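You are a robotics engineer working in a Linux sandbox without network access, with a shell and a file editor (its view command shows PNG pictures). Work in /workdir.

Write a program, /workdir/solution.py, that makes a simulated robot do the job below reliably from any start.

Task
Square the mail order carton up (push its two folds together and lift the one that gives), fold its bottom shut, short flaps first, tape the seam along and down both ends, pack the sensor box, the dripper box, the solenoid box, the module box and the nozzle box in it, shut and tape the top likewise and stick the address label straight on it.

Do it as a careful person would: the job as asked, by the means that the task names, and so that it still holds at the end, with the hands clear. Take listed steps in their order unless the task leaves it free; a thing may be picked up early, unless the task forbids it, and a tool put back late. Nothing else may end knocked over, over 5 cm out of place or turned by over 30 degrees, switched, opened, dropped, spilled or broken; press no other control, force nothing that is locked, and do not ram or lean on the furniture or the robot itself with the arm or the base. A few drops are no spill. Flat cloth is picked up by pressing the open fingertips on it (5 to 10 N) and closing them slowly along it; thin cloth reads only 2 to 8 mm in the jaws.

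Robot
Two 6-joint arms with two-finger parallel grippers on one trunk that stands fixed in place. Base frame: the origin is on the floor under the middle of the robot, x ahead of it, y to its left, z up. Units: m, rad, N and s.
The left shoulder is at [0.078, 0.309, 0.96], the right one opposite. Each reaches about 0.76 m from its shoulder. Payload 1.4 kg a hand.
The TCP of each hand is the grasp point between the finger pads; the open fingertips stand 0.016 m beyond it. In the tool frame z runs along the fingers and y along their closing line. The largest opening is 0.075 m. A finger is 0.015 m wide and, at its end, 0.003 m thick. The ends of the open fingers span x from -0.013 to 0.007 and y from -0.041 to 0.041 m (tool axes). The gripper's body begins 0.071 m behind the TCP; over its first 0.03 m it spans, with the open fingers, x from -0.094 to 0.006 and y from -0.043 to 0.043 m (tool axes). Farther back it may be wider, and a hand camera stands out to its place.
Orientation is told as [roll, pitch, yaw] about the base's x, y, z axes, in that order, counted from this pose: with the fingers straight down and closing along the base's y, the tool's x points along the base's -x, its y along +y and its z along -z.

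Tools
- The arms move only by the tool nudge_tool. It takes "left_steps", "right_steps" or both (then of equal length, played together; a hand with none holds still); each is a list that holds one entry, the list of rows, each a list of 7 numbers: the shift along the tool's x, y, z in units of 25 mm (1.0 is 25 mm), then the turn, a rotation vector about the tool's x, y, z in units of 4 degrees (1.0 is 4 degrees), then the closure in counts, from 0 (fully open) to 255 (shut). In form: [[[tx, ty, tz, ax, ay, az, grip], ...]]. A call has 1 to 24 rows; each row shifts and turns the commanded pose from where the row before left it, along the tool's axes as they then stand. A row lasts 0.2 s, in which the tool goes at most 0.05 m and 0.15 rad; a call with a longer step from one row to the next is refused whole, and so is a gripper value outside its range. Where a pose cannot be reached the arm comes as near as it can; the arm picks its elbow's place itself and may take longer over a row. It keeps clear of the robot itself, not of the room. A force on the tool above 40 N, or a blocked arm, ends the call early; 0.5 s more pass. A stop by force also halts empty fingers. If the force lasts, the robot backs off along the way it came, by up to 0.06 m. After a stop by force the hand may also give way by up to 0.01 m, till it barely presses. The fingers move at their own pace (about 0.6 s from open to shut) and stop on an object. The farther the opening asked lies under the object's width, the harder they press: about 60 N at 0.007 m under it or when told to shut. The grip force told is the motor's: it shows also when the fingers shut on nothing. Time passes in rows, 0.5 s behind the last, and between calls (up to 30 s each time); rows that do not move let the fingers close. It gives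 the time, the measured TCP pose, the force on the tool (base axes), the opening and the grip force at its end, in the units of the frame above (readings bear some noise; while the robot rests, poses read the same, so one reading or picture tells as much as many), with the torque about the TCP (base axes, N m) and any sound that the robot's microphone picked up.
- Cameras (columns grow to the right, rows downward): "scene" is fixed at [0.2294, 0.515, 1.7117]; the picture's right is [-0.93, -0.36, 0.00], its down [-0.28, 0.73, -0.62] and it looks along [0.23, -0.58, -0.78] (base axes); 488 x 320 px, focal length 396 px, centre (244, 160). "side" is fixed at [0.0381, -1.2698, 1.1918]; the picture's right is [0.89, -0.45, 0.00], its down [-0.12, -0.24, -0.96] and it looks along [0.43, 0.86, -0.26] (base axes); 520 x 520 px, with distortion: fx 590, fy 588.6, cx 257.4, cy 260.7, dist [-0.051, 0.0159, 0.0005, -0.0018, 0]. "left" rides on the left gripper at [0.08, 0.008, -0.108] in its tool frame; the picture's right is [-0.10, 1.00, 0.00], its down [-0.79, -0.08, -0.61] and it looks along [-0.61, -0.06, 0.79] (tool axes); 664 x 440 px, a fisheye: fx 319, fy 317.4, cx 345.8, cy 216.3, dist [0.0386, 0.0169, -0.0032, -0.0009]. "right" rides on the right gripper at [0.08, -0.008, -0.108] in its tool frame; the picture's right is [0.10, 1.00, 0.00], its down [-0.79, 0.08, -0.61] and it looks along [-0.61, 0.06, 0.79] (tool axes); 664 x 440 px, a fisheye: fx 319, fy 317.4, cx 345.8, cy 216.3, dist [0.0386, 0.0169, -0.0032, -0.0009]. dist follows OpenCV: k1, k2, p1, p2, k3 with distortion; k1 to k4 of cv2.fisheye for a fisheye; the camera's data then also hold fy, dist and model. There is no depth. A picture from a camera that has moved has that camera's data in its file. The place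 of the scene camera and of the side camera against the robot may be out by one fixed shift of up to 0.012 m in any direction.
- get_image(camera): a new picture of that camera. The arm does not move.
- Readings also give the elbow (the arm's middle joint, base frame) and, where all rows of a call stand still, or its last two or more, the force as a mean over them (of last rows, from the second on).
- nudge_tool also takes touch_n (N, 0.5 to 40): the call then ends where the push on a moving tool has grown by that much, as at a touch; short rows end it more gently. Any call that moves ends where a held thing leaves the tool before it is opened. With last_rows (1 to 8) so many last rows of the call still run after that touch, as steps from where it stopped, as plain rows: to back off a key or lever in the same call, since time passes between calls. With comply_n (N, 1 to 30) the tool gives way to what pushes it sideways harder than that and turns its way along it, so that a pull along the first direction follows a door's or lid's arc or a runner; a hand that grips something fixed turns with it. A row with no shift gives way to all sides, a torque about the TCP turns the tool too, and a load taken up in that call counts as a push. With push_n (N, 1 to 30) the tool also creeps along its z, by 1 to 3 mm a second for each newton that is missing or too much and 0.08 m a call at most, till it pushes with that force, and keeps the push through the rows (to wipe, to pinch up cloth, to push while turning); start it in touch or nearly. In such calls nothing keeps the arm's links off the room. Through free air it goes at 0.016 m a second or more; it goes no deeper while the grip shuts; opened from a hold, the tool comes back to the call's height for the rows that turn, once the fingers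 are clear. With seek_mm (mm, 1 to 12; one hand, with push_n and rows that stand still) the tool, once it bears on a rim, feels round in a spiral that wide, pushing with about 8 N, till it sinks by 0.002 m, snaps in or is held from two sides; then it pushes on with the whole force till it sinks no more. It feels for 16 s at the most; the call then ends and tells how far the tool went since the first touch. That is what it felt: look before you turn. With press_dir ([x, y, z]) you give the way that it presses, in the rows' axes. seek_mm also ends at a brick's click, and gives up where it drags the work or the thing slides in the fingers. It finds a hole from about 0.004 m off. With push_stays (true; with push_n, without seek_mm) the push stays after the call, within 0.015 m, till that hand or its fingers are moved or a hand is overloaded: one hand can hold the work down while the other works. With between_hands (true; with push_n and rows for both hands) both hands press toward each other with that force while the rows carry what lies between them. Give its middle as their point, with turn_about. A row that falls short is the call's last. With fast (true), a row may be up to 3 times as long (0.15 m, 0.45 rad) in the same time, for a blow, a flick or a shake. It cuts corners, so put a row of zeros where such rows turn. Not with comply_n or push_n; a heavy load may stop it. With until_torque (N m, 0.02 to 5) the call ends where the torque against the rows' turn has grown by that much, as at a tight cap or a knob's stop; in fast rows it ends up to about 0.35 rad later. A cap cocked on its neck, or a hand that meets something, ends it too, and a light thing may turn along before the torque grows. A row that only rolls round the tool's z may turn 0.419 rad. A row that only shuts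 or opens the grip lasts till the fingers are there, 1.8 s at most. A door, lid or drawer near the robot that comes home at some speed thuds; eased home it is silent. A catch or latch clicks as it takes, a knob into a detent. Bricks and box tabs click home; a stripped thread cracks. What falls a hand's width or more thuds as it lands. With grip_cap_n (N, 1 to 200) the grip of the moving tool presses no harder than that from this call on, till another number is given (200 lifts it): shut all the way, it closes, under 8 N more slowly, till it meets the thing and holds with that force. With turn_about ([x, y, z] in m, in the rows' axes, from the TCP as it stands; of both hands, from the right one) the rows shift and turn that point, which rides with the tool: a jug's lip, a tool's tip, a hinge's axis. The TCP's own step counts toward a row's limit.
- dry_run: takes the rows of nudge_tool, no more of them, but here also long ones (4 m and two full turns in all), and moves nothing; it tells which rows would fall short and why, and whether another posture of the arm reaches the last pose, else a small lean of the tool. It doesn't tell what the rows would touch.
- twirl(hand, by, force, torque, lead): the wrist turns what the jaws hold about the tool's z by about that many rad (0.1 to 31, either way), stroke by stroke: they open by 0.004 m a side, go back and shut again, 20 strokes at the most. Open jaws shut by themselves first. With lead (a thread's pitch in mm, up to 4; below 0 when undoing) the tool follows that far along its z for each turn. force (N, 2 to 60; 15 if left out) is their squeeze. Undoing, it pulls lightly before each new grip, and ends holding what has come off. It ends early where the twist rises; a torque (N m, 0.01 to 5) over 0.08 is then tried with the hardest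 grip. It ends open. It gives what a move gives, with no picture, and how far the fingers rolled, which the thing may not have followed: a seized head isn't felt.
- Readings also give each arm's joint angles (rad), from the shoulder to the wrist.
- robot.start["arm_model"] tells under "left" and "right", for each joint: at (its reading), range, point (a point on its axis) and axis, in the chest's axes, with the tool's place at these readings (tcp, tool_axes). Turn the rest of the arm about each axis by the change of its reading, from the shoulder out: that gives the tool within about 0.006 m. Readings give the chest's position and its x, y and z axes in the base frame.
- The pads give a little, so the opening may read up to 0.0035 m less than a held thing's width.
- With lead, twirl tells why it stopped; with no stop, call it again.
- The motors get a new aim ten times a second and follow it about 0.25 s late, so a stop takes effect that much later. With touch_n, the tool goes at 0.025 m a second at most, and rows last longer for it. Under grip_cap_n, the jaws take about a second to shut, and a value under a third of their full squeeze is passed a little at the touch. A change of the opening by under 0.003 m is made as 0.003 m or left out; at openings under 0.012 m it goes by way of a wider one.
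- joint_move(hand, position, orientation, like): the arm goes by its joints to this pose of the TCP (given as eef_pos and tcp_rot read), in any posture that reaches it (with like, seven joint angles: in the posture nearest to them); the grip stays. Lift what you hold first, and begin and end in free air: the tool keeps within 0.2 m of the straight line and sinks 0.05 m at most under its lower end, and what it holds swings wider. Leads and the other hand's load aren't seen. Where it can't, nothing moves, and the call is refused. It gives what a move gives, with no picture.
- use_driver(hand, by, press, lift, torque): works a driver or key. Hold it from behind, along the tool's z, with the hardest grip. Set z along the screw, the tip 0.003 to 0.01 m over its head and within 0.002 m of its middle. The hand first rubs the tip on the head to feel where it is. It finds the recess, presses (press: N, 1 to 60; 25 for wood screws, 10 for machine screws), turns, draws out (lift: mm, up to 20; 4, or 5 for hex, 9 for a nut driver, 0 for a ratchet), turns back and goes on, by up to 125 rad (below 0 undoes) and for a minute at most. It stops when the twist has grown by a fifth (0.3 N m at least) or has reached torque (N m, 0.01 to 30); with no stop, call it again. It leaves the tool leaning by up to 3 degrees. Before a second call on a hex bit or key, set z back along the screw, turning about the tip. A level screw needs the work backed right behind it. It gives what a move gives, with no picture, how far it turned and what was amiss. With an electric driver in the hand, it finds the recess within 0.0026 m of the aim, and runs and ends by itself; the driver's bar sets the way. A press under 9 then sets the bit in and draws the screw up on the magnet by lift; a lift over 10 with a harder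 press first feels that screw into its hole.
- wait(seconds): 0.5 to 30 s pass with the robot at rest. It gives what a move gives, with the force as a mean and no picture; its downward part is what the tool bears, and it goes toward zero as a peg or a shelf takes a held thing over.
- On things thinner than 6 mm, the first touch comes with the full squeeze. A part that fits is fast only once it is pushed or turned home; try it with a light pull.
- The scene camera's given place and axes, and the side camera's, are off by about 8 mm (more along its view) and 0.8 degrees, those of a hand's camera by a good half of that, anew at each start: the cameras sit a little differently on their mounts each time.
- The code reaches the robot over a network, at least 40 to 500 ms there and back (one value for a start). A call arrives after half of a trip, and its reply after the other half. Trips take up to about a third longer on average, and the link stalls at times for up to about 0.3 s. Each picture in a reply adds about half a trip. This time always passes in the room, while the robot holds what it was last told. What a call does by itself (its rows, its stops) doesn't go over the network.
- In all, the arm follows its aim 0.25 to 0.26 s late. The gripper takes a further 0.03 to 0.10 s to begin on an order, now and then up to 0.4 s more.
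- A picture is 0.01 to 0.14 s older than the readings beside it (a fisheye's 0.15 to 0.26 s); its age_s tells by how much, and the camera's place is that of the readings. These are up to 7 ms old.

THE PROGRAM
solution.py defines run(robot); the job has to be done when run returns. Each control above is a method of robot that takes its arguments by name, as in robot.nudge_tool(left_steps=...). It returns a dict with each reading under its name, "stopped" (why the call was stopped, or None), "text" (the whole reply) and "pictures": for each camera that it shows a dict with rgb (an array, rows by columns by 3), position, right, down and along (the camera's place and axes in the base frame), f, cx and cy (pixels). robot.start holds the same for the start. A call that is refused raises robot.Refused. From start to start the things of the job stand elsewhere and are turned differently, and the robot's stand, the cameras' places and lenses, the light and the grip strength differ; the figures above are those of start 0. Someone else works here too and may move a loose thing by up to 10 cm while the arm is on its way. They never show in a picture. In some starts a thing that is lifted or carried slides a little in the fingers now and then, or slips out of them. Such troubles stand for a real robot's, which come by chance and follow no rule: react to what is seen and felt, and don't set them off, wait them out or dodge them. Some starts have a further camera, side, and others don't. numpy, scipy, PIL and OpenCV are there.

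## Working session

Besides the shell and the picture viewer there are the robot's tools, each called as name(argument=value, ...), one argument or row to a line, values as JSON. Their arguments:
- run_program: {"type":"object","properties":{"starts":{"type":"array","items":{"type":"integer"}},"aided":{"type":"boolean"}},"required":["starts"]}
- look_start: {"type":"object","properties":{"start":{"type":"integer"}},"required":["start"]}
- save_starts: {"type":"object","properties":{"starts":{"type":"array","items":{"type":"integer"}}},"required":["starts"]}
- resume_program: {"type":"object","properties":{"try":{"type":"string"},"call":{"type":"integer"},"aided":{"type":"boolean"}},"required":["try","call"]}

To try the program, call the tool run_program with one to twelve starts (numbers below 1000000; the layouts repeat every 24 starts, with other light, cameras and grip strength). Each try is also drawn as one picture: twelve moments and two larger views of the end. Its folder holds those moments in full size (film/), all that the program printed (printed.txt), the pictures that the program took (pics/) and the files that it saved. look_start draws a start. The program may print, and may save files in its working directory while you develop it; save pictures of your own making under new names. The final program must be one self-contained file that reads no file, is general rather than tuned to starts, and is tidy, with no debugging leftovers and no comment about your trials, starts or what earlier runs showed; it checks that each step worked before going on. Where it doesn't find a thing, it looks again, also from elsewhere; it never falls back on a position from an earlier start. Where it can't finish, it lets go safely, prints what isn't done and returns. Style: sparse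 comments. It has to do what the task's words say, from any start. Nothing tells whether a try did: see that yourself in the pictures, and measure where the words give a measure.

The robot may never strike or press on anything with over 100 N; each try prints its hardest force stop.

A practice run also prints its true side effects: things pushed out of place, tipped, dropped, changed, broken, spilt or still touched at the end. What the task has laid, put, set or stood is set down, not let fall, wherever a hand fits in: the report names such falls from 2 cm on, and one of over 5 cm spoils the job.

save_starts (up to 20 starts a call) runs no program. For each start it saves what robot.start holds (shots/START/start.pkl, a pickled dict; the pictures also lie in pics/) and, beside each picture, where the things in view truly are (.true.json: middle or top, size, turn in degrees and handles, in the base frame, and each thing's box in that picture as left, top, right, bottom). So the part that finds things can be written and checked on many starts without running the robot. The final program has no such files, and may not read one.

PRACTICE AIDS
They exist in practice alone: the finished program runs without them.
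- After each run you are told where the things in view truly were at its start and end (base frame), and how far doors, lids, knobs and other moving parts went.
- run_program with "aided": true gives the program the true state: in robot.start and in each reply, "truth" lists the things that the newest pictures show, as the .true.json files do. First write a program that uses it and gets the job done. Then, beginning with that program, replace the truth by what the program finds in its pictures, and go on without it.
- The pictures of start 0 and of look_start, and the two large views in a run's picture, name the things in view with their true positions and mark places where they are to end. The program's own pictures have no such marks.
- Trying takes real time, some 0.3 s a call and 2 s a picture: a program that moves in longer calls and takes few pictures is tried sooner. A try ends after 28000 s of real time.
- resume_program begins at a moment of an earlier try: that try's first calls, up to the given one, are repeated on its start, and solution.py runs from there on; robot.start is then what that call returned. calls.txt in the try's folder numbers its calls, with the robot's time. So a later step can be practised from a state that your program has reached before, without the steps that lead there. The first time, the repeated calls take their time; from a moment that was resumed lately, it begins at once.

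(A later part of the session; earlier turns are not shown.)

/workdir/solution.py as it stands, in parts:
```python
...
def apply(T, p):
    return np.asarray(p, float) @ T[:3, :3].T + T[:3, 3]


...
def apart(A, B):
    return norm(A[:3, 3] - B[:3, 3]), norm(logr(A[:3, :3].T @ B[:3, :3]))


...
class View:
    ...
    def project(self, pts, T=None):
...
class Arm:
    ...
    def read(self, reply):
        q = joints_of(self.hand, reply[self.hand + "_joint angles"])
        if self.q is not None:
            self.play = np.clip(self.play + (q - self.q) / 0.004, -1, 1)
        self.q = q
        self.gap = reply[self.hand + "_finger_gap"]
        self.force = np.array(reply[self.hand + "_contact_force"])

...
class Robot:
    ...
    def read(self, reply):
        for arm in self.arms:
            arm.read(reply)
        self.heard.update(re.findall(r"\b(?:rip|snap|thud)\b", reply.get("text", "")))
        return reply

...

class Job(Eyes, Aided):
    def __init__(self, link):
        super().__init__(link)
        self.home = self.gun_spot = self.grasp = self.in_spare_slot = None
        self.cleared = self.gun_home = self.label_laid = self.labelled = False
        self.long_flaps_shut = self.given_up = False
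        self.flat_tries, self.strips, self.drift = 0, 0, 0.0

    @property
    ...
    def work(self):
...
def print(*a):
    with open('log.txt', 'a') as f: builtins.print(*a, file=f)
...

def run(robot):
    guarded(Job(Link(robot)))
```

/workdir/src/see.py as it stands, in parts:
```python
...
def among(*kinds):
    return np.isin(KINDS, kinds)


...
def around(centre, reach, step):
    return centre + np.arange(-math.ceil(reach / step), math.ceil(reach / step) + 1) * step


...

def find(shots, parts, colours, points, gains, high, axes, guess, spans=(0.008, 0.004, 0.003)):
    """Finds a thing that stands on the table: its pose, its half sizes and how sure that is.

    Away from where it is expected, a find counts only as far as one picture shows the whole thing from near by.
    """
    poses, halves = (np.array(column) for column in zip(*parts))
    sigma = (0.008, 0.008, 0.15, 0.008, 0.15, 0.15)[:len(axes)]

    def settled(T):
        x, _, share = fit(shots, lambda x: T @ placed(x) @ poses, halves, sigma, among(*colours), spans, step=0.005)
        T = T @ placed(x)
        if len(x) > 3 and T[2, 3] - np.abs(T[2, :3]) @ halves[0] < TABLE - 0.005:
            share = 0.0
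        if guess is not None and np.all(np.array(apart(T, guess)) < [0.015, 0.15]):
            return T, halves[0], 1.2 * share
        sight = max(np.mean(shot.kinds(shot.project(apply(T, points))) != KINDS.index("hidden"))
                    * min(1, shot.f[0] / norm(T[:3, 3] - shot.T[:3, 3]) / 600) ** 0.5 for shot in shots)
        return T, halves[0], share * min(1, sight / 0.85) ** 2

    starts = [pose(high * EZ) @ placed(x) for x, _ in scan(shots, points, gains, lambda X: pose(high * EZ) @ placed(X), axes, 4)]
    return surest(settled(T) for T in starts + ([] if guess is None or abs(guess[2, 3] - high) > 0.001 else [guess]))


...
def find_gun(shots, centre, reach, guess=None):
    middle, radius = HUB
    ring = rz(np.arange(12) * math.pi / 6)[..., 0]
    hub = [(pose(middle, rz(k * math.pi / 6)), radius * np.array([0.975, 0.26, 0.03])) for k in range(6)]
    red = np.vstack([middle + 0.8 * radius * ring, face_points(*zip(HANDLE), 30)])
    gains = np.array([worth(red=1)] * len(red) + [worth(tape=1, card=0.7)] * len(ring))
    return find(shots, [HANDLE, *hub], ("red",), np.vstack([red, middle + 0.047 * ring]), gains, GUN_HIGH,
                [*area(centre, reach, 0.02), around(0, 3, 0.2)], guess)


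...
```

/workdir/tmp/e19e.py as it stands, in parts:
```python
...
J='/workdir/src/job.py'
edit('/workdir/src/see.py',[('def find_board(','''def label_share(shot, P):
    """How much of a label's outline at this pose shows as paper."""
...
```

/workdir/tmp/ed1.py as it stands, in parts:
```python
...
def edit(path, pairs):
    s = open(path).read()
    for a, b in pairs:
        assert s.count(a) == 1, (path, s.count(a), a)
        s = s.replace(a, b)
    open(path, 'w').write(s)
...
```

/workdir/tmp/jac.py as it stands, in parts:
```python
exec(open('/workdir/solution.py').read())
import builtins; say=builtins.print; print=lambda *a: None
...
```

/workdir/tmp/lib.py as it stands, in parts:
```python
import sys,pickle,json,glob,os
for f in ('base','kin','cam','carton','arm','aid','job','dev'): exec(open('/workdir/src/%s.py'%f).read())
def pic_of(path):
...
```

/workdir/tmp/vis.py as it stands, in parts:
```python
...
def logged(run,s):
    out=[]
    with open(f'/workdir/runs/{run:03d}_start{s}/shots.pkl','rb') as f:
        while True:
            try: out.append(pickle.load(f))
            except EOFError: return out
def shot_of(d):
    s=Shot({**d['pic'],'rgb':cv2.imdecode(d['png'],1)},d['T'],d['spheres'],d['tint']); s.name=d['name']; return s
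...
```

View /workdir/tmp/o.png

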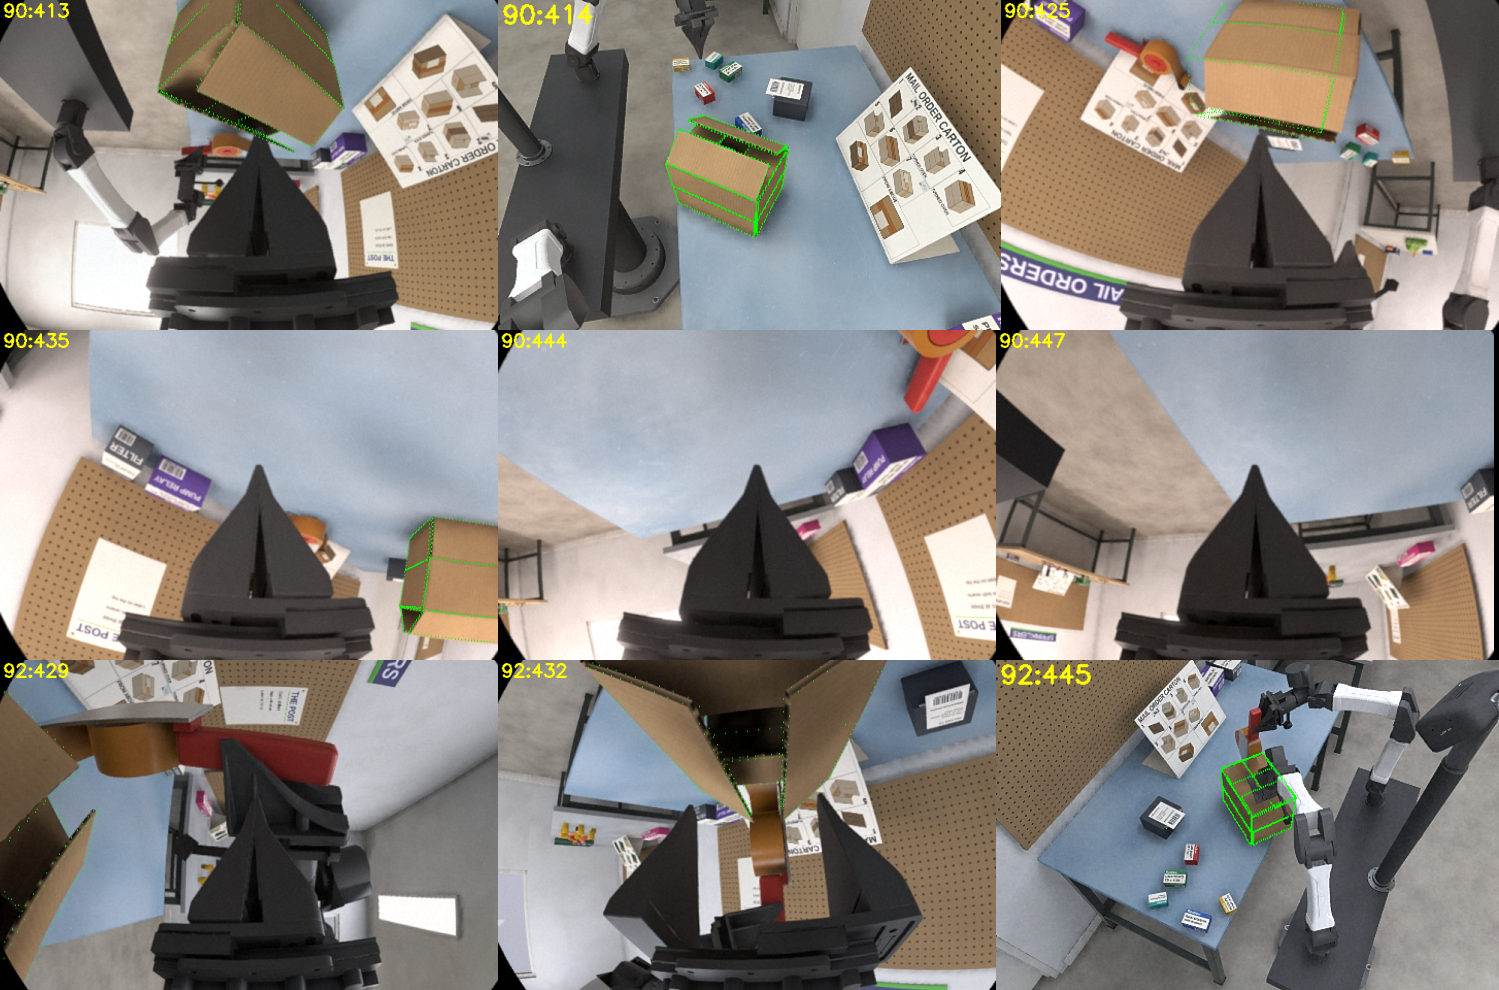

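```bash
cd /workdir && sed -n 1,145p src/see.py; grep -n "AREAS\b" src/eyes.py | head -3; sed -n 1,22p src/eyes.py
```

```text
# ---------------------------------------------------------------- finding things in pictures
# colours as log(R/G) and log(B/G), counted from the table's
COLOURS = [("table", 0, 0), ("grey", 0.13, -0.12), ("card", 0.33, -0.41), ("tape", 0.52, -0.7), ("red", 0.9, -0.13), ("red", 0.55, -0.13),
           ("blue", -0.3, 0.4), ("green", -0.5, -0.42), ("green", -0.2, -0.3), ("teal", -0.5, -0.09), ("yellow", 0.33, -0.95),
           ("yellow", 0.22, -0.6), ("purple", 0.33, 0.48)]
KINDS = [*dict.fromkeys(colour[0] for colour in COLOURS), "white", "dark", "hidden"]
KIND_OF = np.array([KINDS.index(colour[0]) for colour in COLOURS], np.uint8)[
    norm(grid(*[np.arange(-80, 80) / 50] * 2).T[:, None] - [colour[1:] for colour in COLOURS]).argmin(1)].reshape(160, 160)
TABLE_SPOTS = grid(np.linspace(0.38, 0.8, 30), np.linspace(-0.75, 0.35, 70), (TABLE,)).T


def worth(rest=-0.25, **given):
    """What a point of a model gains by falling on each kind of pixel."""
    return np.array([{"table": -1, "dark": 0, "hidden": 0, **given}.get(kind, rest) for kind in KINDS], np.float32)


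def among(*kinds):
    return np.isin(KINDS, kinds)


def table_colour(tone):
    """The table's colour in a picture that shows much of the carton too: the two lie a known step apart."""
    cells = tone[::3, ::3].reshape(-1, 3)
    counts = cv2.GaussianBlur(np.histogram2d(*cells[cells[:, 2] > 4.2, :2].T, 80, [[-0.8, 0.8]] * 2)[0], (0, 0), 1)
    both = counts * np.roll(counts, (-16, 20), (0, 1))
    return np.r_[np.array(divmod(both.argmax(), 80)) * 0.02 - 0.79, 5.0]


class Shot(View):
    """A picture whose pixels are sorted by colour; the robot, given as spheres, hides some."""

    def __init__(self, pic, T, spheres, tint=None):
        super().__init__(pic)
        self.T = T
        logs = np.log(cv2.GaussianBlur(self.rgb.astype(np.float32), (0, 0), 0.7) + 8)
        tone = logs @ np.array([[1, 0, 1 / 3], [-1, -1, 1 / 3], [0, 1, 1 / 3]], np.float32)
        uv = self.project(TABLE_SPOTS)
        table = self.sample(tone, uv[np.all((uv > 0) & (uv < self.size - 1), 1)])[0]
        self.tint = table_colour(tone) if tint is None else tint
        like = table[(norm(table[:, :2] - self.tint[:2]) < 0.05) & (table[:, 2] > 4.2)]
        if len(like) > 40:
            self.tint = np.median(like, 0)
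        self.tone = tone - self.tint.astype(np.float32)
        u, v, light = cv2.split(self.tone)
        self.kind = KIND_OF[tuple(np.clip(c * 50 + 80.5, 0, 159).astype(np.int16) for c in (u, v))]
        self.kind[(self.kind == 1) & (light > 0.08) | (self.kind < 2) & (logs[..., 0] > 5.49)] = KINDS.index("white")
        self.kind[(self.kind < 2) & (light < -0.6)] = KINDS.index("dark")
        self.kind[cv2.morphologyEx((self.kind == 0).astype(np.uint8), cv2.MORPH_TOPHAT, np.ones((5, 5))) > 0] = KINDS.index("grey")
        near = np.zeros_like(self.kind)
        for level, swell in ((1, 1.9), (2, 1.1)):
            for centre, p, radius in zip(self.project(spheres[0]), apply(inv(T), spheres[0]), spheres[1]):
                if p[2] > 0.3 * norm(p) and norm(p) > radius + 0.03:
                    cv2.circle(near, centre.astype(int).tolist(), int(self.f[0] * (swell * radius / norm(p) + 0.012 * (3 - level))), level, -1)
        self.kind[near + (self.kind == KINDS.index("dark")) > 1] = KINDS.index("hidden")
        self.kind[[0, -1]] = self.kind[:, [0, -1]] = KINDS.index("hidden")

    def hide(self, carton):
        """Counts what the carton covers as out of sight."""
        rows, columns = np.nonzero(among("card", "tape", "dark")[self.kind])
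        covered = np.isfinite(hit_depth(self.T[:3, 3], self.rays(np.c_[columns, rows]), *carton.plates()))
        self.kind[rows[covered], columns[covered]] = KINDS.index("hidden")
        return self

    def kinds(self, uv):
        at = np.clip(uv + 0.5, 0, self.size - 1).astype(np.int32)
        return self.kind[at[..., 1], at[..., 0]]

    def edges(self, uv, normal, span, inside, rim):
        """Looks along normals for an edge of a thing of the inside colours: gives its offset, its strength, and if it could show."""
        t = np.arange(-math.ceil(span.max()) - 3, math.ceil(span.max()) + 4.0)
        line = uv[:, None] + normal[:, None] * t[:, None]
        aside = normal[:, None, ::-1] * [1.0, -1.0]
        tone = sum(self.sample(self.tone, line + k * aside) for k in (-1.2, 0, 1.2)) / 3
        step = norm((tone[:, 3:-1] - tone[:, 1:-3]) * [1.5, 1.5, 1])
        before, here, after = step[:, :-2], step[:, 1:-1], step[:, 2:]
        kind, t = self.kinds(line), t[3:-3]
        blind = among("hidden", *["dark"] * (not inside[KINDS.index("white")]))[kind]
        inner, outer = inside[kind[:, :-6]] | inside[kind[:, 1:-5]], inside[kind[:, 6:]] & inside[kind[:, 5:-1]]
        fits = np.where(rim[:, None], inner & ~outer & ~blind[:, 6:], (inner | outer) & (kind[:, 3:-3] != len(KINDS) - 1))
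        strength = np.minimum(here / 0.3, 1) * (fits & (here >= before) & (here >= after) & (np.abs(t) <= span[:, None]))
        rows, k = np.arange(len(uv)), np.argmax(strength / (1 + (t / span[:, None]) ** 2), 1)
        a, b, c = before[rows, k], here[rows, k], after[rows, k]
        middle = len(t) // 2
        return t[k] + 0.5 * (a - c) / np.minimum(a - 2 * b + c, -1e-6), strength[rows, k], ~blind[:, middle:middle + 7:6].any(1)


def hit_depth(origin, dirs, poses, halves):
    """Distance along each ray to the nearest box (inf where it misses all)."""
    o = ((origin - poses[:, None, :3, 3]) @ poses[:, :3, :3])[:, 0].T[..., None]
    per = 1 / (np.moveaxis(poses[:, :3, :3], 2, 0) @ dirs.T + 1e-12)
    middle, half = -o * per, np.abs(halves.T[..., None] * per)
    near, far = (middle - half).max(0), (middle + half).min(0)
    return np.where((near <= far) & (far > 0), near, np.inf).min(0)


def edge_samples(halves, step):
    """Points along the boxes' edges: box index, place and direction in the box's frame."""
    parts = []
    for (box, half), a in itertools.product(enumerate(halves), range(3)):
        if half[a] > 0.005:
            n = max(2, int(2 * half[a] / step))
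            pts = np.roll(grid((np.arange(n) + 0.5) / n * 2 - 1, (-1, 1), (-1, 1)).T, a, 1) * half
            parts.append((np.full(len(pts), box), pts, np.tile(np.eye(3)[a], (len(pts), 1))))
    return [np.concatenate(part) for part in zip(*parts)]


def place(poses, idx, pts):
    T = np.take(poses[..., :3, :], idx, -3)
    return T[..., 0] * pts[:, :1] + T[..., 1] * pts[:, 1:2] + T[..., 2] * pts[:, 2:] + T[..., 3]


def in_view(shot, points, ahead, poses, halves):
    """Pixels, picture normals and distances of edge points, and which of them the boxes leave in view."""
    uv = shot.project(points)
    along = shot.project(ahead) - uv
    rays, far = unit(points - shot.T[:3, 3]), norm(points - shot.T[:3, 3])
    seen = np.all((uv > 4) & (uv < shot.size - 5), 1) & (norm(along) * far > 0.25 * shot.f[0] * norm(ahead - points))
    seen &= hit_depth(shot.T[:3, 3], rays, poses, halves) > far - 0.002
    return uv, unit(along[:, ::-1] * [1, -1] + 1e-9), far, seen


def scan(shots, points, gains, make, axes, count=1):
    """Searches a grid for poses at which the points fall well on their colours; gives the best few with their scores."""
    gains = np.broadcast_to(gains, (len(points), len(KINDS)))

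    def score(X):
        T = make(X)
        P = points @ np.swapaxes(T[:, :3, :3], 1, 2) + T[:, None, :3, 3]
        return sum(gains[np.arange(len(points)), shot.kinds(shot.project(P))].mean(1) for shot in shots)

    cells, step = grid(*axes).T, np.array([axis[1] - axis[0] for axis in axes])
    moves, scores, found = grid(*[(-1, 0, 1)] * len(axes)).T * step, score(cells), []
    for _ in range(count):
        X = cells[np.argsort(-scores)[:12]]
        for level in (2, 4):
            X = np.unique((X[:, None] + moves / level).reshape(-1, len(axes)), axis=0)
            rated = score(X)
            X = X[np.argsort(-rated)[:12]]
        found.append((X[0], rated.max()))
        scores[np.all(np.abs(cells - X[0]) < 2.1 * step, 1)] = -np.inf
    return found


8:AREAS = {"board": ((0.85, -0.2), (0.2, 0.3)), "feeder": ((0.66, 0.08), (0.2, 0.3)), "gun": ((0.52, -0.6), (0.22, 0.25)),
229:        for name in AREAS:
242:        centre, reach = AREAS[name] if guess is None else (guess[:2, 3], 0.13)


# ---------------------------------------------------------------- looking
FINGERTIPS = np.array([[0.0055, -0.0398, TIP], [0.0055, 0.0398, TIP]])
ABOVE_FINGERS = rx(-0.27)
CALIBRATION_VIEWS = 13
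# the parts of the table that are searched first, as middle and reach
AREAS = {"board": ((0.85, -0.2), (0.2, 0.3)), "feeder": ((0.66, 0.08), (0.2, 0.3)), "gun": ((0.52, -0.6), (0.22, 0.25)),
         **dict.fromkeys(BOXES, ((0.56, 0.05), (0.3, 0.45)))}
# the room that things take up which aren't plain boxes
BULK = {"gun": [(pose([0.04, 0.007, 0]), np.array([0.052, 0.052, 0.029])), (pose([-0.09, -0.017, 0]), np.array([0.064, 0.012, 0.017])),
                (pose([0.125, -0.038, 0]), np.array([0.03, 0.025, 0.027]))],
        "feeder": [(pose([0.015, 0, -0.0375]), np.array([0.072, 0.06, 0.0375]))],
        "board": [(BOARD[0] @ pose([0, 0, -0.025]), BOARD[1] + [0.005, 0.005, 0.028]), (pose([0.17, -0.5, 0]), np.array([0.15, 0.3, 0.11]))]}


def unsmall(T):
    return np.concatenate([T[..., :3, 3], logr(T[..., :3, :3])], -1)


def find_flat(shots):
    """The flat carton, as cameras show it that may be off by centimetres, and the share of its outline found."""
```

```bash
cd /workdir/tmp && python3 - <<'E'
from ed1 import *
edit('/workdir/src/see.py',[
("def find(shots, parts, colours, points, gains, high, axes, guess, spans=(0.008, 0.004, 0.003)):",
 "def find(shots, parts, colours, points, gains, high, axes, guess, spans=(0.008, 0.004, 0.003), marks=()):"),
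("""one picture shows the whole thing from near by.
""","""one picture shows the whole thing from near by.
    Marks are groups of points that have to show its colours wherever they are in view.
"""),
("""            share = 0.0
        if guess is not None and""","""            share = 0.0
        for mark in marks:
            kinds = np.concatenate([shot.kinds(shot.project(apply(T, mark))) for shot in shots])
            share *= min(1, (2 * among(*colours)[kinds].sum() + 2) / ((~among("dark", "hidden"))[kinds].sum() + 1))
        if guess is not None and"""),
("around(0, 3, 0.2)], guess)","around(0, 3, 0.2)], guess, marks=np.split(red, [len(ring)]))")])
E
cd ..; ./mk.sh exp24.py; cat > tmp/gf.py <<'E'
import sys,re,glob; sys.path.insert(0,'/workdir/tmp')
from vis import *
import solution
from builtins import print
for d in sorted(glob.glob('runs/103_*')):
    s=int(d.split('start')[1]); L={x['n']:x for x in logged(103,s)}; out=[]
    for n,sh in re.findall(r'\[(\d+)\] (?:seek|glance) gun .*share (\S+)',open(d+'/log.txt').read())[1:12]:
        n=int(n)
        if n not in L or n-1 not in L or 'gun' not in L[n]['things']: continue
        shots=[shot_of(L[k]) for k in (n-1,n)]; g=L[n]['things']['gun'][0]
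        T,_,share=find_gun(shots,g[:2,3],0.13,g)
        out.append('%s>%.2f(%.0f)'%(sh,share,apart(T,g)[0]*1e3))
    print(s,*out)
E
python3 tmp/gf.py
```

```text
102 0.92>0.92(2) 0.76>0.76(3) 0.87>0.87(2) 0.87>0.87(2) 1.01>1.01(2) 0.83>0.83(3) 0.96>0.96(3) 0.80>0.80(7)
106 1.06>1.05(1) 0.89>0.89(8) 0.83>0.83(4) 1.05>1.05(1) 0.80>0.80(2) 0.71>0.71(3) 1.03>1.03(4) 0.80>0.80(12)
107 0.83>0.83(1) 0.72>0.72(2) 1.01>1.01(0) 0.83>0.83(3) 1.06>1.03(1) 0.75>0.78(5) 1.01>1.01(4) 0.77>0.77(6)
109 1.03>0.89(1) 0.78>0.78(1) 0.81>0.81(3) 0.80>0.80(5) 1.03>1.03(6) 0.84>0.84(3) 0.80>0.80(1) 0.86>0.86(5)
111 0.99>0.99(3) 0.98>0.98(4) 0.87>0.87(6) 1.00>1.00(4) 0.96>0.96(1) 0.83>0.83(3) 0.98>0.98(4) 0.95>0.95(5)
90 0.90>0.90(0) 0.97>0.97(3) 1.03>1.03(7) 0.00>0.00(198) 0.00>0.00(174) 0.00>0.00(146) 0.00>0.00(148) 0.11>0.00(209) 0.00>0.00(198) 0.00>0.00(154) 0.00>0.00(158)
91 0.86>0.86(2) 0.82>0.83(3) 0.75>0.75(1) 0.72>0.72(8) 0.81>0.81(2) 0.67>0.67(3) 0.98>0.98(4) 0.88>0.88(6)
92 0.91>0.91(1) 0.87>0.87(2) 0.85>0.85(2) 0.85>0.85(0) 0.97>0.97(1) 1.05>1.05(2) 0.84>0.84(2) 0.76>0.76(4)
93 0.70>0.70(1) 0.89>0.89(13) 0.99>0.99(7) 0.84>0.84(2) 0.78>0.78(1) 0.95>0.95(4) 0.88>0.88(7) 0.95>0.97(12)
94 0.94>0.94(1) 0.97>0.97(2) 0.92>0.92(2) 1.02>1.02(6) 1.03>1.03(1) 1.09>1.09(1) 1.01>1.01(1) 0.95>0.95(4)
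95 0.77>0.77(4) 0.79>0.82(2) 0.76>0.76(5) 0.75>0.75(5) 0.71>0.71(1) 0.84>0.84(5) 0.86>0.86(2) 0.75>0.75(7)
97 1.00>1.00(2) 1.01>1.01(7) 0.75>0.75(2) 0.63>0.43(19) 0.55>0.26(169) 0.00>0.00(219) 0.00>0.00(182) 0.00>0.00(163) 0.00>0.00(118) 0.00>0.00(182) 0.00>0.00(92)
```

```bash
cd /workdir && cat > fin.py <<'E'
import re
text = ''.join(open('/workdir/src/%s.py' % n).read() for n in 'base kin cam carton see arm eyes job'.split())
text = ''.join(l for l in text.splitlines(True) if not l.rstrip().endswith('#dev'))
text = text.replace('class Job(Eyes, Aided)', 'class Job(Eyes)')
head = '"""Squares up a mail order carton, tapes its bottom, packs five boxes, tapes its top and labels it."""\n'
open('/workdir/solution.py', 'w').write(head + text + '\n\ndef run(robot):\n    Job(robot).work()\n')
E
python3 fin.py && python3 -c "import solution" && wc solution.py && grep -n "aid_\|\.tag\b\|record\|print(\|truth\|pickle\|felt(\|errs(\|#" solution.py | cut -c1-170; python3 -m pyflakes solution.py 2>&1 | head; grep -n "link\.\w*" -o solution.py | sed 's/.*://' | sort | uniq -c
```

```text
  2565  17327 135020 solution.py
97:# ---------------------------------------------------------------- kinematics
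165:# ---------------------------------------------------------------- cameras
217:# ---------------------------------------------------------------- the carton's shape
307:# ---------------------------------------------------------------- finding things in pictures
308:# colours as log(R/G) and log(B/G), counted from the table's
505:# ---------------------------------------------------------------- the things on the table
694:# ---------------------------------------------------------------- arms
698:# calibration: joint zeros, camera mount, sag per N m, gear play, arm mount
703:# spheres (x, y, z, radius) that fill a finger, counted from its pad, and the rest of the hand
1099:# ---------------------------------------------------------------- looking
1103:# the parts of the table that are searched first, as middle and reach
1106:# the room that things take up which aren't plain boxes
1403:# ---------------------------------------------------------------- the job
1410:# where the boxes go: from the carton's middle away from the left arm and to the left, and on which other box
1414:# where the carton stands for each part of the job: x, y and the heading of its seam
2540:            print("Couldn't %s: %s" % (words, error))
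2553:                print("Gave up trying to", step[0])
2561:        print("Not done: " + ", ".join(left) if left else "The carton is packed, taped and labelled.")
python3.13: No module named pyflakes
      2 link.Refused
      1 link.get_image
      1 link.joint_move
      2 link.nudge_tool
      2 link.start
      3 link.wait
```

```bash
cd /workdir && sed -n 65,84p src/job.py; ./mk.sh exp24.py
```

```text
    def flat_plan(self):
        """Where the flat carton has to go so that both hands can work on it, or None if it lies well."""
        c, base = self.carton, self.left.base
        x, far, yaw = grid(np.arange(0.49, 0.6, 0.01), (0.712, 0.722), np.arange(-24, -8, 3) * D2R)
        now = *c.T[:2, 3], math.atan2(c.T[1, 0], c.T[0, 0])
        x, y, yaw = np.c_[now, [x, base[1] - np.sqrt(far ** 2 - (x - base[0]) ** 2), yaw]]
        far, places = np.hypot(x - base[0], y - base[1]), pose(np.c_[x, y, 0 * x + c.T[2, 3]], rz(yaw))
        rim = grid(np.array([-1, 0, 1]) * (HIGH_LONG + FLAP), np.linspace(-LONG / 2 - WIDE, LONG / 2, 7), (0.02,)).T
        leaning = [[along, LONG / 2 + z, z] for along in (0, 0.07, HIGH_LONG + FLAP) for z in (0.04, 0.08)]
        rim = np.vstack([rim, leaning, [[-0.03, -0.355, 0.03], [-0.03, -0.385, 0.05], [-0.07, -0.395, 0.05]]])
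        room = box_distance(rim @ np.swapaxes(places[:, :3, :3], 1, 2) + places[:, None, :3, 3], self.fixed(("table", *SLOTS))).min(-1)
        off = np.abs(np.c_[x, far, yaw] - [0.555, 0.712, -15 * D2R])
        cost = off @ [0.6, 2, 0.2] + np.maximum(off - [0.07, 0.017, 0.17], 0) @ [20, 20, 3] + 10 * np.maximum(0.035 - room, 0)
        cost += 10 * np.maximum(self.edge + 0.16 - x, 0)
        cost[0] -= 0.13 if c.shear == FLAT else 0.3
        k = cost.argmin()
        print('   plan', np.round(now, 3), far[0].round(3), room[0].round(3), '->', x[k].round(3), y[k].round(3), (yaw[k] / D2R).round(), 'room', room[k].round(3))  #dev
        return places[k] if k else None

    def place_flat(self, place):
```

run_program(
  starts=[120,122,123,124,125,127,128,129,132,134,136,137],
)

```text
start 120: the program ran to its end; ended at 1976 s after 963 calls; force stops 0; side effects: none; picture: runs/104_start120/film.png
truly, at the start (base frame, m): sensor box middle [0.725, -0.097, 0.76], turned -152.0 degrees; mail order carton inside top [0.485, -0.195, 0.828], turned -90.0 degrees; dripper box middle [0.408, 0.034, 0.757], turned 169.0 degrees; solenoid box middle [0.668, 0.163, 0.76], turned 23.0 degrees; module box middle [0.424, 0.176, 0.756], turned -95.0 degrees; nozzle box middle [0.62, -0.018, 0.755], turned 13.0 degrees; address label middle [0.705, 0.045, 0.815], turned -90.0 degrees; mail order carton left bottom flap middle [0.44, -0.16, 0.749], turned to 0.0 degrees (shut 90.0, open 0.0); mail order carton front bottom flap middle [0.436, -0.195, 0.742], turned to 0.0 degrees (shut 90.0, open 0.0); mail order carton back bottom flap middle [0.436, -0.365, 0.752], turned to 0.0 degrees (shut 90.0, open 0.0); mail order carton left wall middle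 [0.53, -0.16, 0.749], turned to 2.0 degrees (shut 90.0, open 0.0); mail order carton right bottom flap middle [0.44, -0.4, 0.745], turned to -0.0 degrees (shut 90.0, open 0.0); mail order carton back wall middle [0.53, -0.365, 0.752], turned to 178.0 degrees (shut 90.0, open 0.0); mail order carton right wall middle [0.53, -0.4, 0.745], turned to 2.0 degrees (shut 90.0, open 0.0); mail order carton left top flap middle [0.62, -0.16, 0.749], turned to 0.0 degrees (shut 90.0, open 0.0); mail order carton front top flap middle [0.624, -0.195, 0.742], turned to 0.0 degrees (shut 90.0, open 0.0)
truly, at the end (base frame, m): mail order carton middle [0.512, -0.074, 0.792], turned -31.0 degrees; sensor box middle [0.511, -0.214, 0.767], turned 149.0 degrees; mail order carton inside top [0.466, -0.148, 0.748], turned -31.0 degrees; dripper box middle [0.509, -0.211, 0.805], turned 149.0 degrees; solenoid box middle [0.552, -0.159, 0.799], turned 147.0 degrees; module box middle [0.557, -0.165, 0.763], turned -33.0 degrees; nozzle box middle [0.487, -0.121, 0.759], turned -32.0 degrees; address label middle [0.455, -0.183, 0.845], turned -120.0 degrees
truly, parts that move: mail order carton left bottom flap turns from 90 (shut) to 0 (open) degrees: 0 at the start, 0 to 147.2 on the way, 89.7 at the end; mail order carton front bottom flap turns from 90 (shut) to 0 (open) degrees: 0 at the start, -0.2 to 90.3 on the way, 90 at the end; mail order carton back bottom flap turns from 90 (shut) to 0 (open) degrees: 0 at the start, -2.5 to 90.3 on the way, 90 at the end; mail order carton left wall turns from 90 (shut) to 0 (open) degrees: 2 at the start, 2 to 135 on the way, 90.2 at the end; mail order carton right bottom flap turns from 90 (shut) to 0 (open) degrees: -0 at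 the start, -0 to 145.2 on the way, 89.7 at the end; mail order carton back wall turns from 90 (shut) to 0 (open) degrees: 178 at the start, 45 to 178 on the way, 89.8 at the end; mail order carton right wall turns from 90 (shut) to 0 (open) degrees: 2 at the start, 2 to 135 on the way, 90.2 at the end; mail order carton left top flap turns from 90 (shut) to 0 (open) degrees: 0 at the start, 0 to 147.8 on the way, 89.9 at the end

start 122: the program ran to its end; ended at 1857 s after 916 calls; force stops 0; side effects: none; picture: runs/104_start122/film.png
truly, at the start (base frame, m): mail order carton middle [0.502, -0.171, 0.742], turned -82.0 degrees; sensor box middle [0.518, 0.106, 0.76], turned -34.0 degrees; mail order carton inside top [0.458, -0.177, 0.828], turned -82.0 degrees; dripper box middle [0.407, 0.024, 0.757], turned 102.0 degrees; solenoid box middle [0.608, 0.254, 0.76], turned -133.0 degrees; module box middle [0.487, 0.246, 0.756], turned -49.0 degrees; nozzle box middle [0.711, -0.067, 0.755], turned 90.0 degrees; address label middle [0.7, 0.104, 0.815], turned -76.0 degrees; mail order carton left bottom flap middle [0.408, -0.148, 0.749], turned to 0.0 degrees (shut 90.0, open 0.0); mail order carton front bottom flap middle [0.409, -0.183, 0.742], turned to 0.0 degrees (shut 90.0, open 0.0); mail order carton left wall middle [0.497, -0.136, 0.749], turned to 2.0 degrees (shut 90.0, open 0.0); mail order carton back bottom flap middle [0.431, -0.352, 0.752], turned to 0.0 degrees (shut 90.0, open 0.0); mail order carton left top flap middle [0.586, -0.124, 0.749], turned to 0.0 degrees (shut 90.0, open 0.0); mail order carton right bottom flap middle [0.44, -0.386, 0.745], turned to -0.0 degrees (shut 90.0, open 0.0); mail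 order carton back wall middle [0.524, -0.339, 0.752], turned to 178.0 degrees (shut 90.0, open 0.0); mail order carton front top flap middle [0.595, -0.159, 0.742], turned to 0.0 degrees (shut 90.0, open 0.0)
truly, at the end (base frame, m): mail order carton middle [0.529, -0.087, 0.792], turned -28.0 degrees; sensor box middle [0.536, -0.226, 0.767], turned -28.0 degrees; mail order carton inside top [0.488, -0.164, 0.748], turned -28.0 degrees; dripper box middle [0.534, -0.226, 0.805], turned 153.0 degrees; solenoid box middle [0.575, -0.171, 0.799], turned 152.0 degrees; module box middle [0.582, -0.175, 0.763], turned -28.0 degrees; nozzle box middle [0.509, -0.135, 0.765], turned 152.0 degrees; address label middle [0.484, -0.197, 0.845], turned -117.0 degrees
truly, parts that move: mail order carton left bottom flap turns from 90 (shut) to 0 (open) degrees: 0 at the start, -1.3 to 150.8 on the way, 89.7 at the end; mail order carton front bottom flap turns from 90 (shut) to 0 (open) degrees: 0 at the start, -1.6 to 90.3 on the way, 90 at the end; mail order carton left wall turns from 90 (shut) to 0 (open) degrees: 2 at the start, 2 to 95.2 on the way, 89.9 at the end; mail order carton back bottom flap turns from 90 (shut) to 0 (open) degrees: 0 at the start, -2.6 to 90.3 on the way, 90 at the end; mail order carton left top flap turns from 90 (shut) to 0 (open) degrees: 0 at the start, 0 to 159.4 on the way, 95.8 at the end; mail order carton right bottom flap turns from 90 (shut) to 0 (open) degrees: -0 at the start, -0 to 142.1 on the way, 89.7 at the end; mail order carton back wall turns from 90 (shut) to 0 (open) degrees: 178 at the start, 45 to 178 on the way, 90.1 at the end; mail order carton front top flap turns from 90 (shut) to 0 (open) degrees: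 0 at the start, -1.1 to 90.3 on the way, 90.2 at the end

start 123: the program ran to its end; ended at 1651 s after 915 calls; force stops 0; side effects: none; picture: runs/104_start123/film.png
truly, at the start (base frame, m): mail order carton middle [0.53, -0.245, 0.742], turned -90.0 degrees; sensor box middle [0.587, 0.0, 0.76], turned -88.0 degrees; mail order carton inside top [0.485, -0.245, 0.828], turned -90.0 degrees; dripper box middle [0.639, 0.126, 0.757], turned -41.0 degrees; solenoid box middle [0.43, 0.147, 0.76], turned -106.0 degrees; module box middle [0.412, -0.013, 0.756], turned 79.0 degrees; nozzle box middle [0.539, 0.147, 0.755], turned 47.0 degrees; address label middle [0.705, -0.005, 0.815], turned -90.0 degrees; mail order carton left bottom flap middle [0.44, -0.21, 0.749], turned to 0.0 degrees (shut 90.0, open 0.0); mail order carton front bottom flap middle [0.436, -0.245, 0.742], turned to 0.0 degrees (shut 90.0, open 0.0); mail order carton back bottom flap middle [0.436, -0.415, 0.752], turned to 0.0 degrees (shut 90.0, open 0.0); mail order carton left wall middle [0.53, -0.21, 0.749], turned to 2.0 degrees (shut 90.0, open 0.0); mail order carton right bottom flap middle [0.44, -0.45, 0.745], turned to -0.0 degrees (shut 90.0, open 0.0); mail order carton back wall middle [0.53, -0.415, 0.752], turned to 178.0 degrees (shut 90.0, open 0.0); mail order carton right wall middle [0.53, -0.45, 0.745], turned to 2.0 degrees (shut 90.0, open 0.0); mail order carton left top flap middle [0.62, -0.21, 0.749], turned to 0.0 degrees (shut 90.0, open 0.0)
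truly, at the end (base frame, m): mail order carton middle [0.513, -0.064, 0.792], turned -30.0 degrees; sensor box middle [0.513, -0.199, 0.767], turned -31.0 degrees; mail order carton inside top [0.47, -0.139, 0.748], turned -30.0 degrees; dripper box middle [0.517, -0.2, 0.805], turned -30.0 degrees; solenoid box middle [0.557, -0.146, 0.799], turned -30.0 degrees; module box middle [0.562, -0.153, 0.763], turned 149.0 degrees; nozzle box middle [0.485, -0.106, 0.758], turned -34.0 degrees; address label middle [0.465, -0.164, 0.845], turned -117.0 degrees; mail order carton back wall middle [0.424, -0.213, 0.792], turned to 89.3 degrees (shut 90.0, open 0.0); mail order carton back top flap middle [0.446, -0.175, 0.843], turned to 90.2 degrees (shut 90.0, open 0.0); red tape gun middle [0.57, -0.66, 0.769], turned 11.0 degrees
truly, parts that move: mail order carton left bottom flap turns from 90 (shut) to 0 (open) degrees: 0 at the start, 0 to 154.6 on the way, 89.7 at the end; mail order carton front bottom flap turns from 90 (shut) to 0 (open) degrees: 0 at the start, -1.8 to 90.4 on the way, 90 at the end; mail order carton back bottom flap turns from 90 (shut) to 0 (open) degrees: 0 at the start, -3.4 to 90.3 on the way, 90 at the end; mail order carton left wall turns from 90 (shut) to 0 (open) degrees: 2 at the start, 2 to 95.3 on the way, 90.7 at the end; mail order carton right bottom flap turns from 90 (shut) to 0 (open) degrees: -0 at the start, -0 to 146.1 on the way, 89.7 at the end; mail order carton back wall turns from 90 (shut) to 0 (open) degrees: 178 at the start, 45 to 178 on the way, 89.3 at the end; mail order carton right wall turns from 90 (shut) to 0 (open) degrees: 2 at the start, 2 to 135 on the way, 90.7 at the end; mail order carton left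 top flap turns from 90 (shut) to 0 (open) degrees: 0 at the start, 0 to 148.8 on the way, 90 at the end

start 124: the program ran to its end; ended at 1767 s after 994 calls; force stops 0; side effects: none; picture: runs/104_start124/film.png
truly, at the start (base frame, m): mail order carton middle [0.46, -0.242, 0.742], turned -72.0 degrees; sensor box middle [0.558, -0.025, 0.76], turned 76.0 degrees; mail order carton inside top [0.418, -0.255, 0.828], turned -72.0 degrees; dripper box middle [0.46, 0.0, 0.757], turned -95.0 degrees; solenoid box middle [0.425, 0.097, 0.76], turned -121.0 degrees; module box middle [0.407, 0.188, 0.756], turned -84.0 degrees; nozzle box middle [0.659, 0.097, 0.755], turned 88.0 degrees; address label middle [0.752, -0.027, 0.815], turned -86.0 degrees; mail order carton left bottom flap middle [0.364, -0.236, 0.749], turned to 0.0 degrees (shut 90.0, open 0.0); mail order carton front bottom flap middle [0.371, -0.27, 0.742], turned to 0.0 degrees (shut 90.0, open 0.0); mail order carton left wall middle [0.45, -0.208, 0.749], turned to 2.0 degrees (shut 90.0, open 0.0); mail order carton left top flap middle [0.535, -0.181, 0.749], turned to 0.0 degrees (shut 90.0, open 0.0); mail order carton front top flap middle [0.55, -0.213, 0.742], turned to 0.0 degrees (shut 90.0, open 0.0); mail order carton back bottom flap middle [0.423, -0.432, 0.752], turned to 0.0 degrees (shut 90.0, open 0.0); mail order carton back wall middle [0.512, -0.403, 0.752], turned to 178.0 degrees (shut 90.0, open 0.0); mail order carton right bottom flap middle [0.437, -0.464, 0.745], turned to -0.0 degrees (shut 90.0, open 0.0)
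truly, at the end (base frame, m): mail order carton middle [0.512, -0.08, 0.792], turned -22.0 degrees; sensor box middle [0.533, -0.215, 0.767], turned -24.0 degrees; mail order carton inside top [0.48, -0.161, 0.748], turned -22.0 degrees; dripper box middle [0.534, -0.216, 0.805], turned -24.0 degrees; solenoid box middle [0.565, -0.157, 0.799], turned -23.0 degrees; module box middle [0.575, -0.163, 0.763], turned -24.0 degrees; nozzle box middle [0.501, -0.134, 0.76], turned 159.0 degrees; address label middle [0.474, -0.194, 0.845], turned -111.0 degrees; mail order carton back wall middle [0.446, -0.241, 0.792], turned to 89.5 degrees (shut 90.0, open 0.0); mail order carton back top flap middle [0.462, -0.201, 0.843], turned to 90.2 degrees (shut 90.0, open 0.0); mail order carton left top flap middle [0.406, -0.132, 0.836], turned to 94.7 degrees (shut 90.0, open 0.0); mail order carton back bottom flap middle [0.462, -0.201, 0.742], turned to 90.0 degrees (shut 90.0, open 0.0); mail order carton left wall middle [0.366, -0.116, 0.792], turned to 90.5 degrees (shut 90.0, open 0.0); red tape gun middle [0.586, -0.569, 0.769], turned 18.0 degrees; mail order carton left bottom flap middle [0.406, -0.132, 0.745], turned to 89.7 degrees (shut 90.0, open 0.0); mail order carton front top flap middle [0.496, -0.121, 0.843], turned to 90.2 degrees (shut 90.0, open 0.0)
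truly, parts that move: mail order carton left bottom flap turns from 90 (shut) to 0 (open) degrees: 0 at the start, 0 to 150.9 on the way, 89.7 at the end; mail order carton front bottom flap turns from 90 (shut) to 0 (open) degrees: 0 at the start, -1.9 to 90.3 on the way, 90 at the end; mail order carton left wall turns from 90 (shut) to 0 (open) degrees: 2 at the start, 2 to 105.2 on the way, 90.5 at the end; mail order carton left top flap turns from 90 (shut) to 0 (open) degrees: 0 at the start, 0 to 158.2 on the way, 94.7 at the end; mail order carton front top flap turns from 90 (shut) to 0 (open) degrees: 0 at the start, -0.7 to 90.3 on the way, 90.2 at the end; mail order carton back bottom flap turns from 90 (shut) to 0 (open) degrees: 0 at the start, -2.5 to 90.3 on the way, 90 at the end; mail order carton back wall turns from 90 (shut) to 0 (open) degrees: 178 at the start, 45 to 178 on the way, 89.5 at the end; mail order carton right bottom flap turns from 90 (shut) to 0 (open) degrees: -0 at the start, -0 to 143.7 on the way, 89.7 at the end

start 125: the program ran to its end; ended at 1712 s after 908 calls; force stops 0; side effects: none; picture: runs/104_start125/film.png
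truly, at the start (base frame, m): sensor box middle [0.582, 0.032, 0.76], turned 86.0 degrees; mail order carton inside top [0.484, -0.199, 0.828], turned -101.0 degrees; dripper box middle [0.383, -0.021, 0.757], turned -74.0 degrees; solenoid box middle [0.511, 0.118, 0.76], turned -178.0 degrees; module box middle [0.408, 0.111, 0.756], turned 179.0 degrees; nozzle box middle [0.39, 0.219, 0.755], turned -162.0 degrees; address label middle [0.668, 0.022, 0.815], turned -83.0 degrees; mail order carton left bottom flap middle [0.447, -0.156, 0.749], turned to 0.0 degrees (shut 90.0, open 0.0); mail order carton front bottom flap middle [0.436, -0.19, 0.742], turned to 0.0 degrees (shut 90.0, open 0.0); mail order carton back bottom flap middle [0.403, -0.356, 0.752], turned to 0.0 degrees (shut 90.0, open 0.0); mail order carton left wall middle [0.535, -0.174, 0.749], turned to 2.0 degrees (shut 90.0, open 0.0); mail order carton right bottom flap middle [0.4, -0.392, 0.745], turned to -0.0 degrees (shut 90.0, open 0.0); mail order carton back wall middle [0.495, -0.375, 0.752], turned to 178.0 degrees (shut 90.0, open 0.0); mail order carton right wall middle [0.488, -0.409, 0.745], turned to 2.0 degrees (shut 90.0, open 0.0); label feeder middle [0.694, 0.025, 0.777], turned -83.0 degrees; mail order carton left top flap middle [0.623, -0.191, 0.749], turned to 0.0 degrees (shut 90.0, open 0.0)
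truly, at the end (base frame, m): mail order carton middle [0.526, -0.09, 0.792], turned -27.0 degrees; sensor box middle [0.533, -0.226, 0.767], turned 154.0 degrees; mail order carton inside top [0.487, -0.168, 0.748], turned -27.0 degrees; dripper box middle [0.538, -0.23, 0.805], turned -27.0 degrees; solenoid box middle [0.574, -0.175, 0.799], turned 152.0 degrees; module box middle [0.582, -0.179, 0.763], turned 153.0 degrees; nozzle box middle [0.503, -0.139, 0.758], turned 155.0 degrees; address label middle [0.481, -0.204, 0.845], turned -116.0 degrees; mail order carton back wall middle [0.448, -0.246, 0.792], turned to 90.0 degrees (shut 90.0, open 0.0); mail order carton back top flap middle [0.467, -0.207, 0.843], turned to 90.1 degrees (shut 90.0, open 0.0)
truly, parts that move: mail order carton left bottom flap turns from 90 (shut) to 0 (open) degrees: 0 at the start, 0 to 151.7 on the way, 89.7 at the end; mail order carton front bottom flap turns from 90 (shut) to 0 (open) degrees: 0 at the start, -3.4 to 90.4 on the way, 90 at the end; mail order carton back bottom flap turns from 90 (shut) to 0 (open) degrees: 0 at the start, -2.9 to 90.4 on the way, 90 at the end; mail order carton left wall turns from 90 (shut) to 0 (open) degrees: 2 at the start, 2 to 97.7 on the way, 90 at the end; mail order carton right bottom flap turns from 90 (shut) to 0 (open) degrees: -0 at the start, -1 to 142.9 on the way, 89.7 at the end; mail order carton back wall turns from 90 (shut) to 0 (open) degrees: 178 at the start, 45 to 178 on the way, 90 at the end; mail order carton right wall turns from 90 (shut) to 0 (open) degrees: 2 at the start, 2 to 135 on the way, 90 at the end; mail order carton left top flap turns from 90 (shut) to 0 (open) degrees: 0 at the start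, 0 to 158.3 on the way, 94.8 at the end

start 127: the program ran to its end; ended at 1734 s after 921 calls; force stops 0; side effects: none; picture: runs/104_start127/film.png
truly, at the start (base frame, m): mail order carton middle [0.402, -0.117, 0.742], turned -75.0 degrees; sensor box middle [0.495, 0.292, 0.76], turned -174.0 degrees; mail order carton inside top [0.359, -0.129, 0.828], turned -75.0 degrees; dripper box middle [0.507, 0.105, 0.757], turned -145.0 degrees; solenoid box middle [0.408, 0.159, 0.76], turned -130.0 degrees; module box middle [0.315, 0.149, 0.756], turned 112.0 degrees; nozzle box middle [0.379, 0.294, 0.755], turned -18.0 degrees; address label middle [0.611, 0.147, 0.815], turned -79.0 degrees; mail order carton left bottom flap middle [0.306, -0.107, 0.749], turned to 0.0 degrees (shut 90.0, open 0.0); mail order carton front bottom flap middle [0.312, -0.142, 0.742], turned to 0.0 degrees (shut 90.0, open 0.0); mail order carton left wall middle [0.393, -0.083, 0.749], turned to 2.0 degrees (shut 90.0, open 0.0); mail order carton left top flap middle [0.48, -0.059, 0.749], turned to 0.0 degrees (shut 90.0, open 0.0); mail order carton front top flap middle [0.493, -0.092, 0.742], turned to 0.0 degrees (shut 90.0, open 0.0); mail order carton back bottom flap middle [0.357, -0.306, 0.752], turned to 0.0 degrees (shut 90.0, open 0.0); mail order carton back wall middle [0.447, -0.281, 0.752], turned to 178.0 degrees (shut 90.0, open 0.0); mail order carton right bottom flap middle [0.37, -0.338, 0.745], turned to -0.0 degrees (shut 90.0, open 0.0)
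truly, at the end (base frame, m): mail order carton middle [0.528, -0.085, 0.792], turned -25.0 degrees; sensor box middle [0.544, -0.226, 0.767], turned 156.0 degrees; mail order carton inside top [0.491, -0.164, 0.748], turned -25.0 degrees; dripper box middle [0.543, -0.225, 0.805], turned 156.0 degrees; solenoid box middle [0.573, -0.166, 0.799], turned 154.0 degrees; module box middle [0.586, -0.171, 0.763], turned 155.0 degrees; nozzle box middle [0.512, -0.137, 0.76], turned -27.0 degrees; address label middle [0.483, -0.199, 0.845], turned -115.0 degrees
truly, parts that move: mail order carton left bottom flap turns from 90 (shut) to 0 (open) degrees: 0 at the start, 0 to 154.5 on the way, 89.7 at the end; mail order carton front bottom flap turns from 90 (shut) to 0 (open) degrees: 0 at the start, -1.1 to 90.4 on the way, 90 at the end; mail order carton left wall turns from 90 (shut) to 0 (open) degrees: 2 at the start, 2 to 135 on the way, 90 at the end; mail order carton left top flap turns from 90 (shut) to 0 (open) degrees: 0 at the start, 0 to 155.6 on the way, 93.1 at the end; mail order carton front top flap turns from 90 (shut) to 0 (open) degrees: 0 at the start, -0.6 to 90.3 on the way, 90.2 at the end; mail order carton back bottom flap turns from 90 (shut) to 0 (open) degrees: 0 at the start, -2.5 to 90.4 on the way, 90 at the end; mail order carton back wall turns from 90 (shut) to 0 (open) degrees: 178 at the start, 45 to 178 on the way, 90 at the end; mail order carton right bottom flap turns from 90 (shut) to 0 (open) degrees: -0 at the start, -0 to 141.1 on the way, 89.7 at the end

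start 128: the program ran to its end; ended at 1776 s after 1013 calls; force stops 0; side effects: none; picture: runs/104_start128/film.png
truly, at the start (base frame, m): mail order carton middle [0.366, -0.134, 0.742], turned -80.0 degrees; sensor box middle [0.511, 0.138, 0.76], turned -112.0 degrees; mail order carton inside top [0.322, -0.142, 0.828], turned -80.0 degrees; dripper box middle [0.415, 0.063, 0.757], turned -79.0 degrees; solenoid box middle [0.32, 0.293, 0.76], turned -159.0 degrees; module box middle [0.406, 0.162, 0.756], turned 171.0 degrees; nozzle box middle [0.502, 0.236, 0.755], turned 171.0 degrees; address label middle [0.623, 0.099, 0.815], turned -93.0 degrees; mail order carton left bottom flap middle [0.271, -0.116, 0.749], turned to 0.0 degrees (shut 90.0, open 0.0); mail order carton left wall middle [0.359, -0.1, 0.749], turned to 2.0 degrees (shut 90.0, open 0.0); mail order carton front bottom flap middle [0.273, -0.151, 0.742], turned to 0.0 degrees (shut 90.0, open 0.0); mail order carton left top flap middle [0.448, -0.084, 0.749], turned to 0.0 degrees (shut 90.0, open 0.0); mail order carton front top flap middle [0.458, -0.118, 0.742], turned to 0.0 degrees (shut 90.0, open 0.0); mail order carton back bottom flap middle [0.304, -0.318, 0.752], turned to 0.0 degrees (shut 90.0, open 0.0); mail order carton back wall middle [0.396, -0.302, 0.752], turned to 178.0 degrees (shut 90.0, open 0.0); mail order carton right bottom flap middle [0.314, -0.352, 0.745], turned to -0.0 degrees (shut 90.0, open 0.0)
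truly, at the end (base frame, m): mail order carton middle [0.513, -0.073, 0.792], turned -30.0 degrees; sensor box middle [0.516, -0.209, 0.767], turned -31.0 degrees; mail order carton inside top [0.47, -0.149, 0.748], turned -30.0 degrees; dripper box middle [0.515, -0.211, 0.805], turned -31.0 degrees; solenoid box middle [0.555, -0.156, 0.799], turned 148.0 degrees; module box middle [0.563, -0.165, 0.763], turned 147.0 degrees; nozzle box middle [0.491, -0.122, 0.76], turned 150.0 degrees; address label middle [0.457, -0.185, 0.846], turned -119.0 degrees; mail order carton back wall middle [0.426, -0.224, 0.792], turned to 89.9 degrees (shut 90.0, open 0.0); red tape gun middle [0.558, -0.502, 0.769], turned 13.0 degrees; mail order carton back top flap middle [0.447, -0.186, 0.843], turned to 90.1 degrees (shut 90.0, open 0.0)
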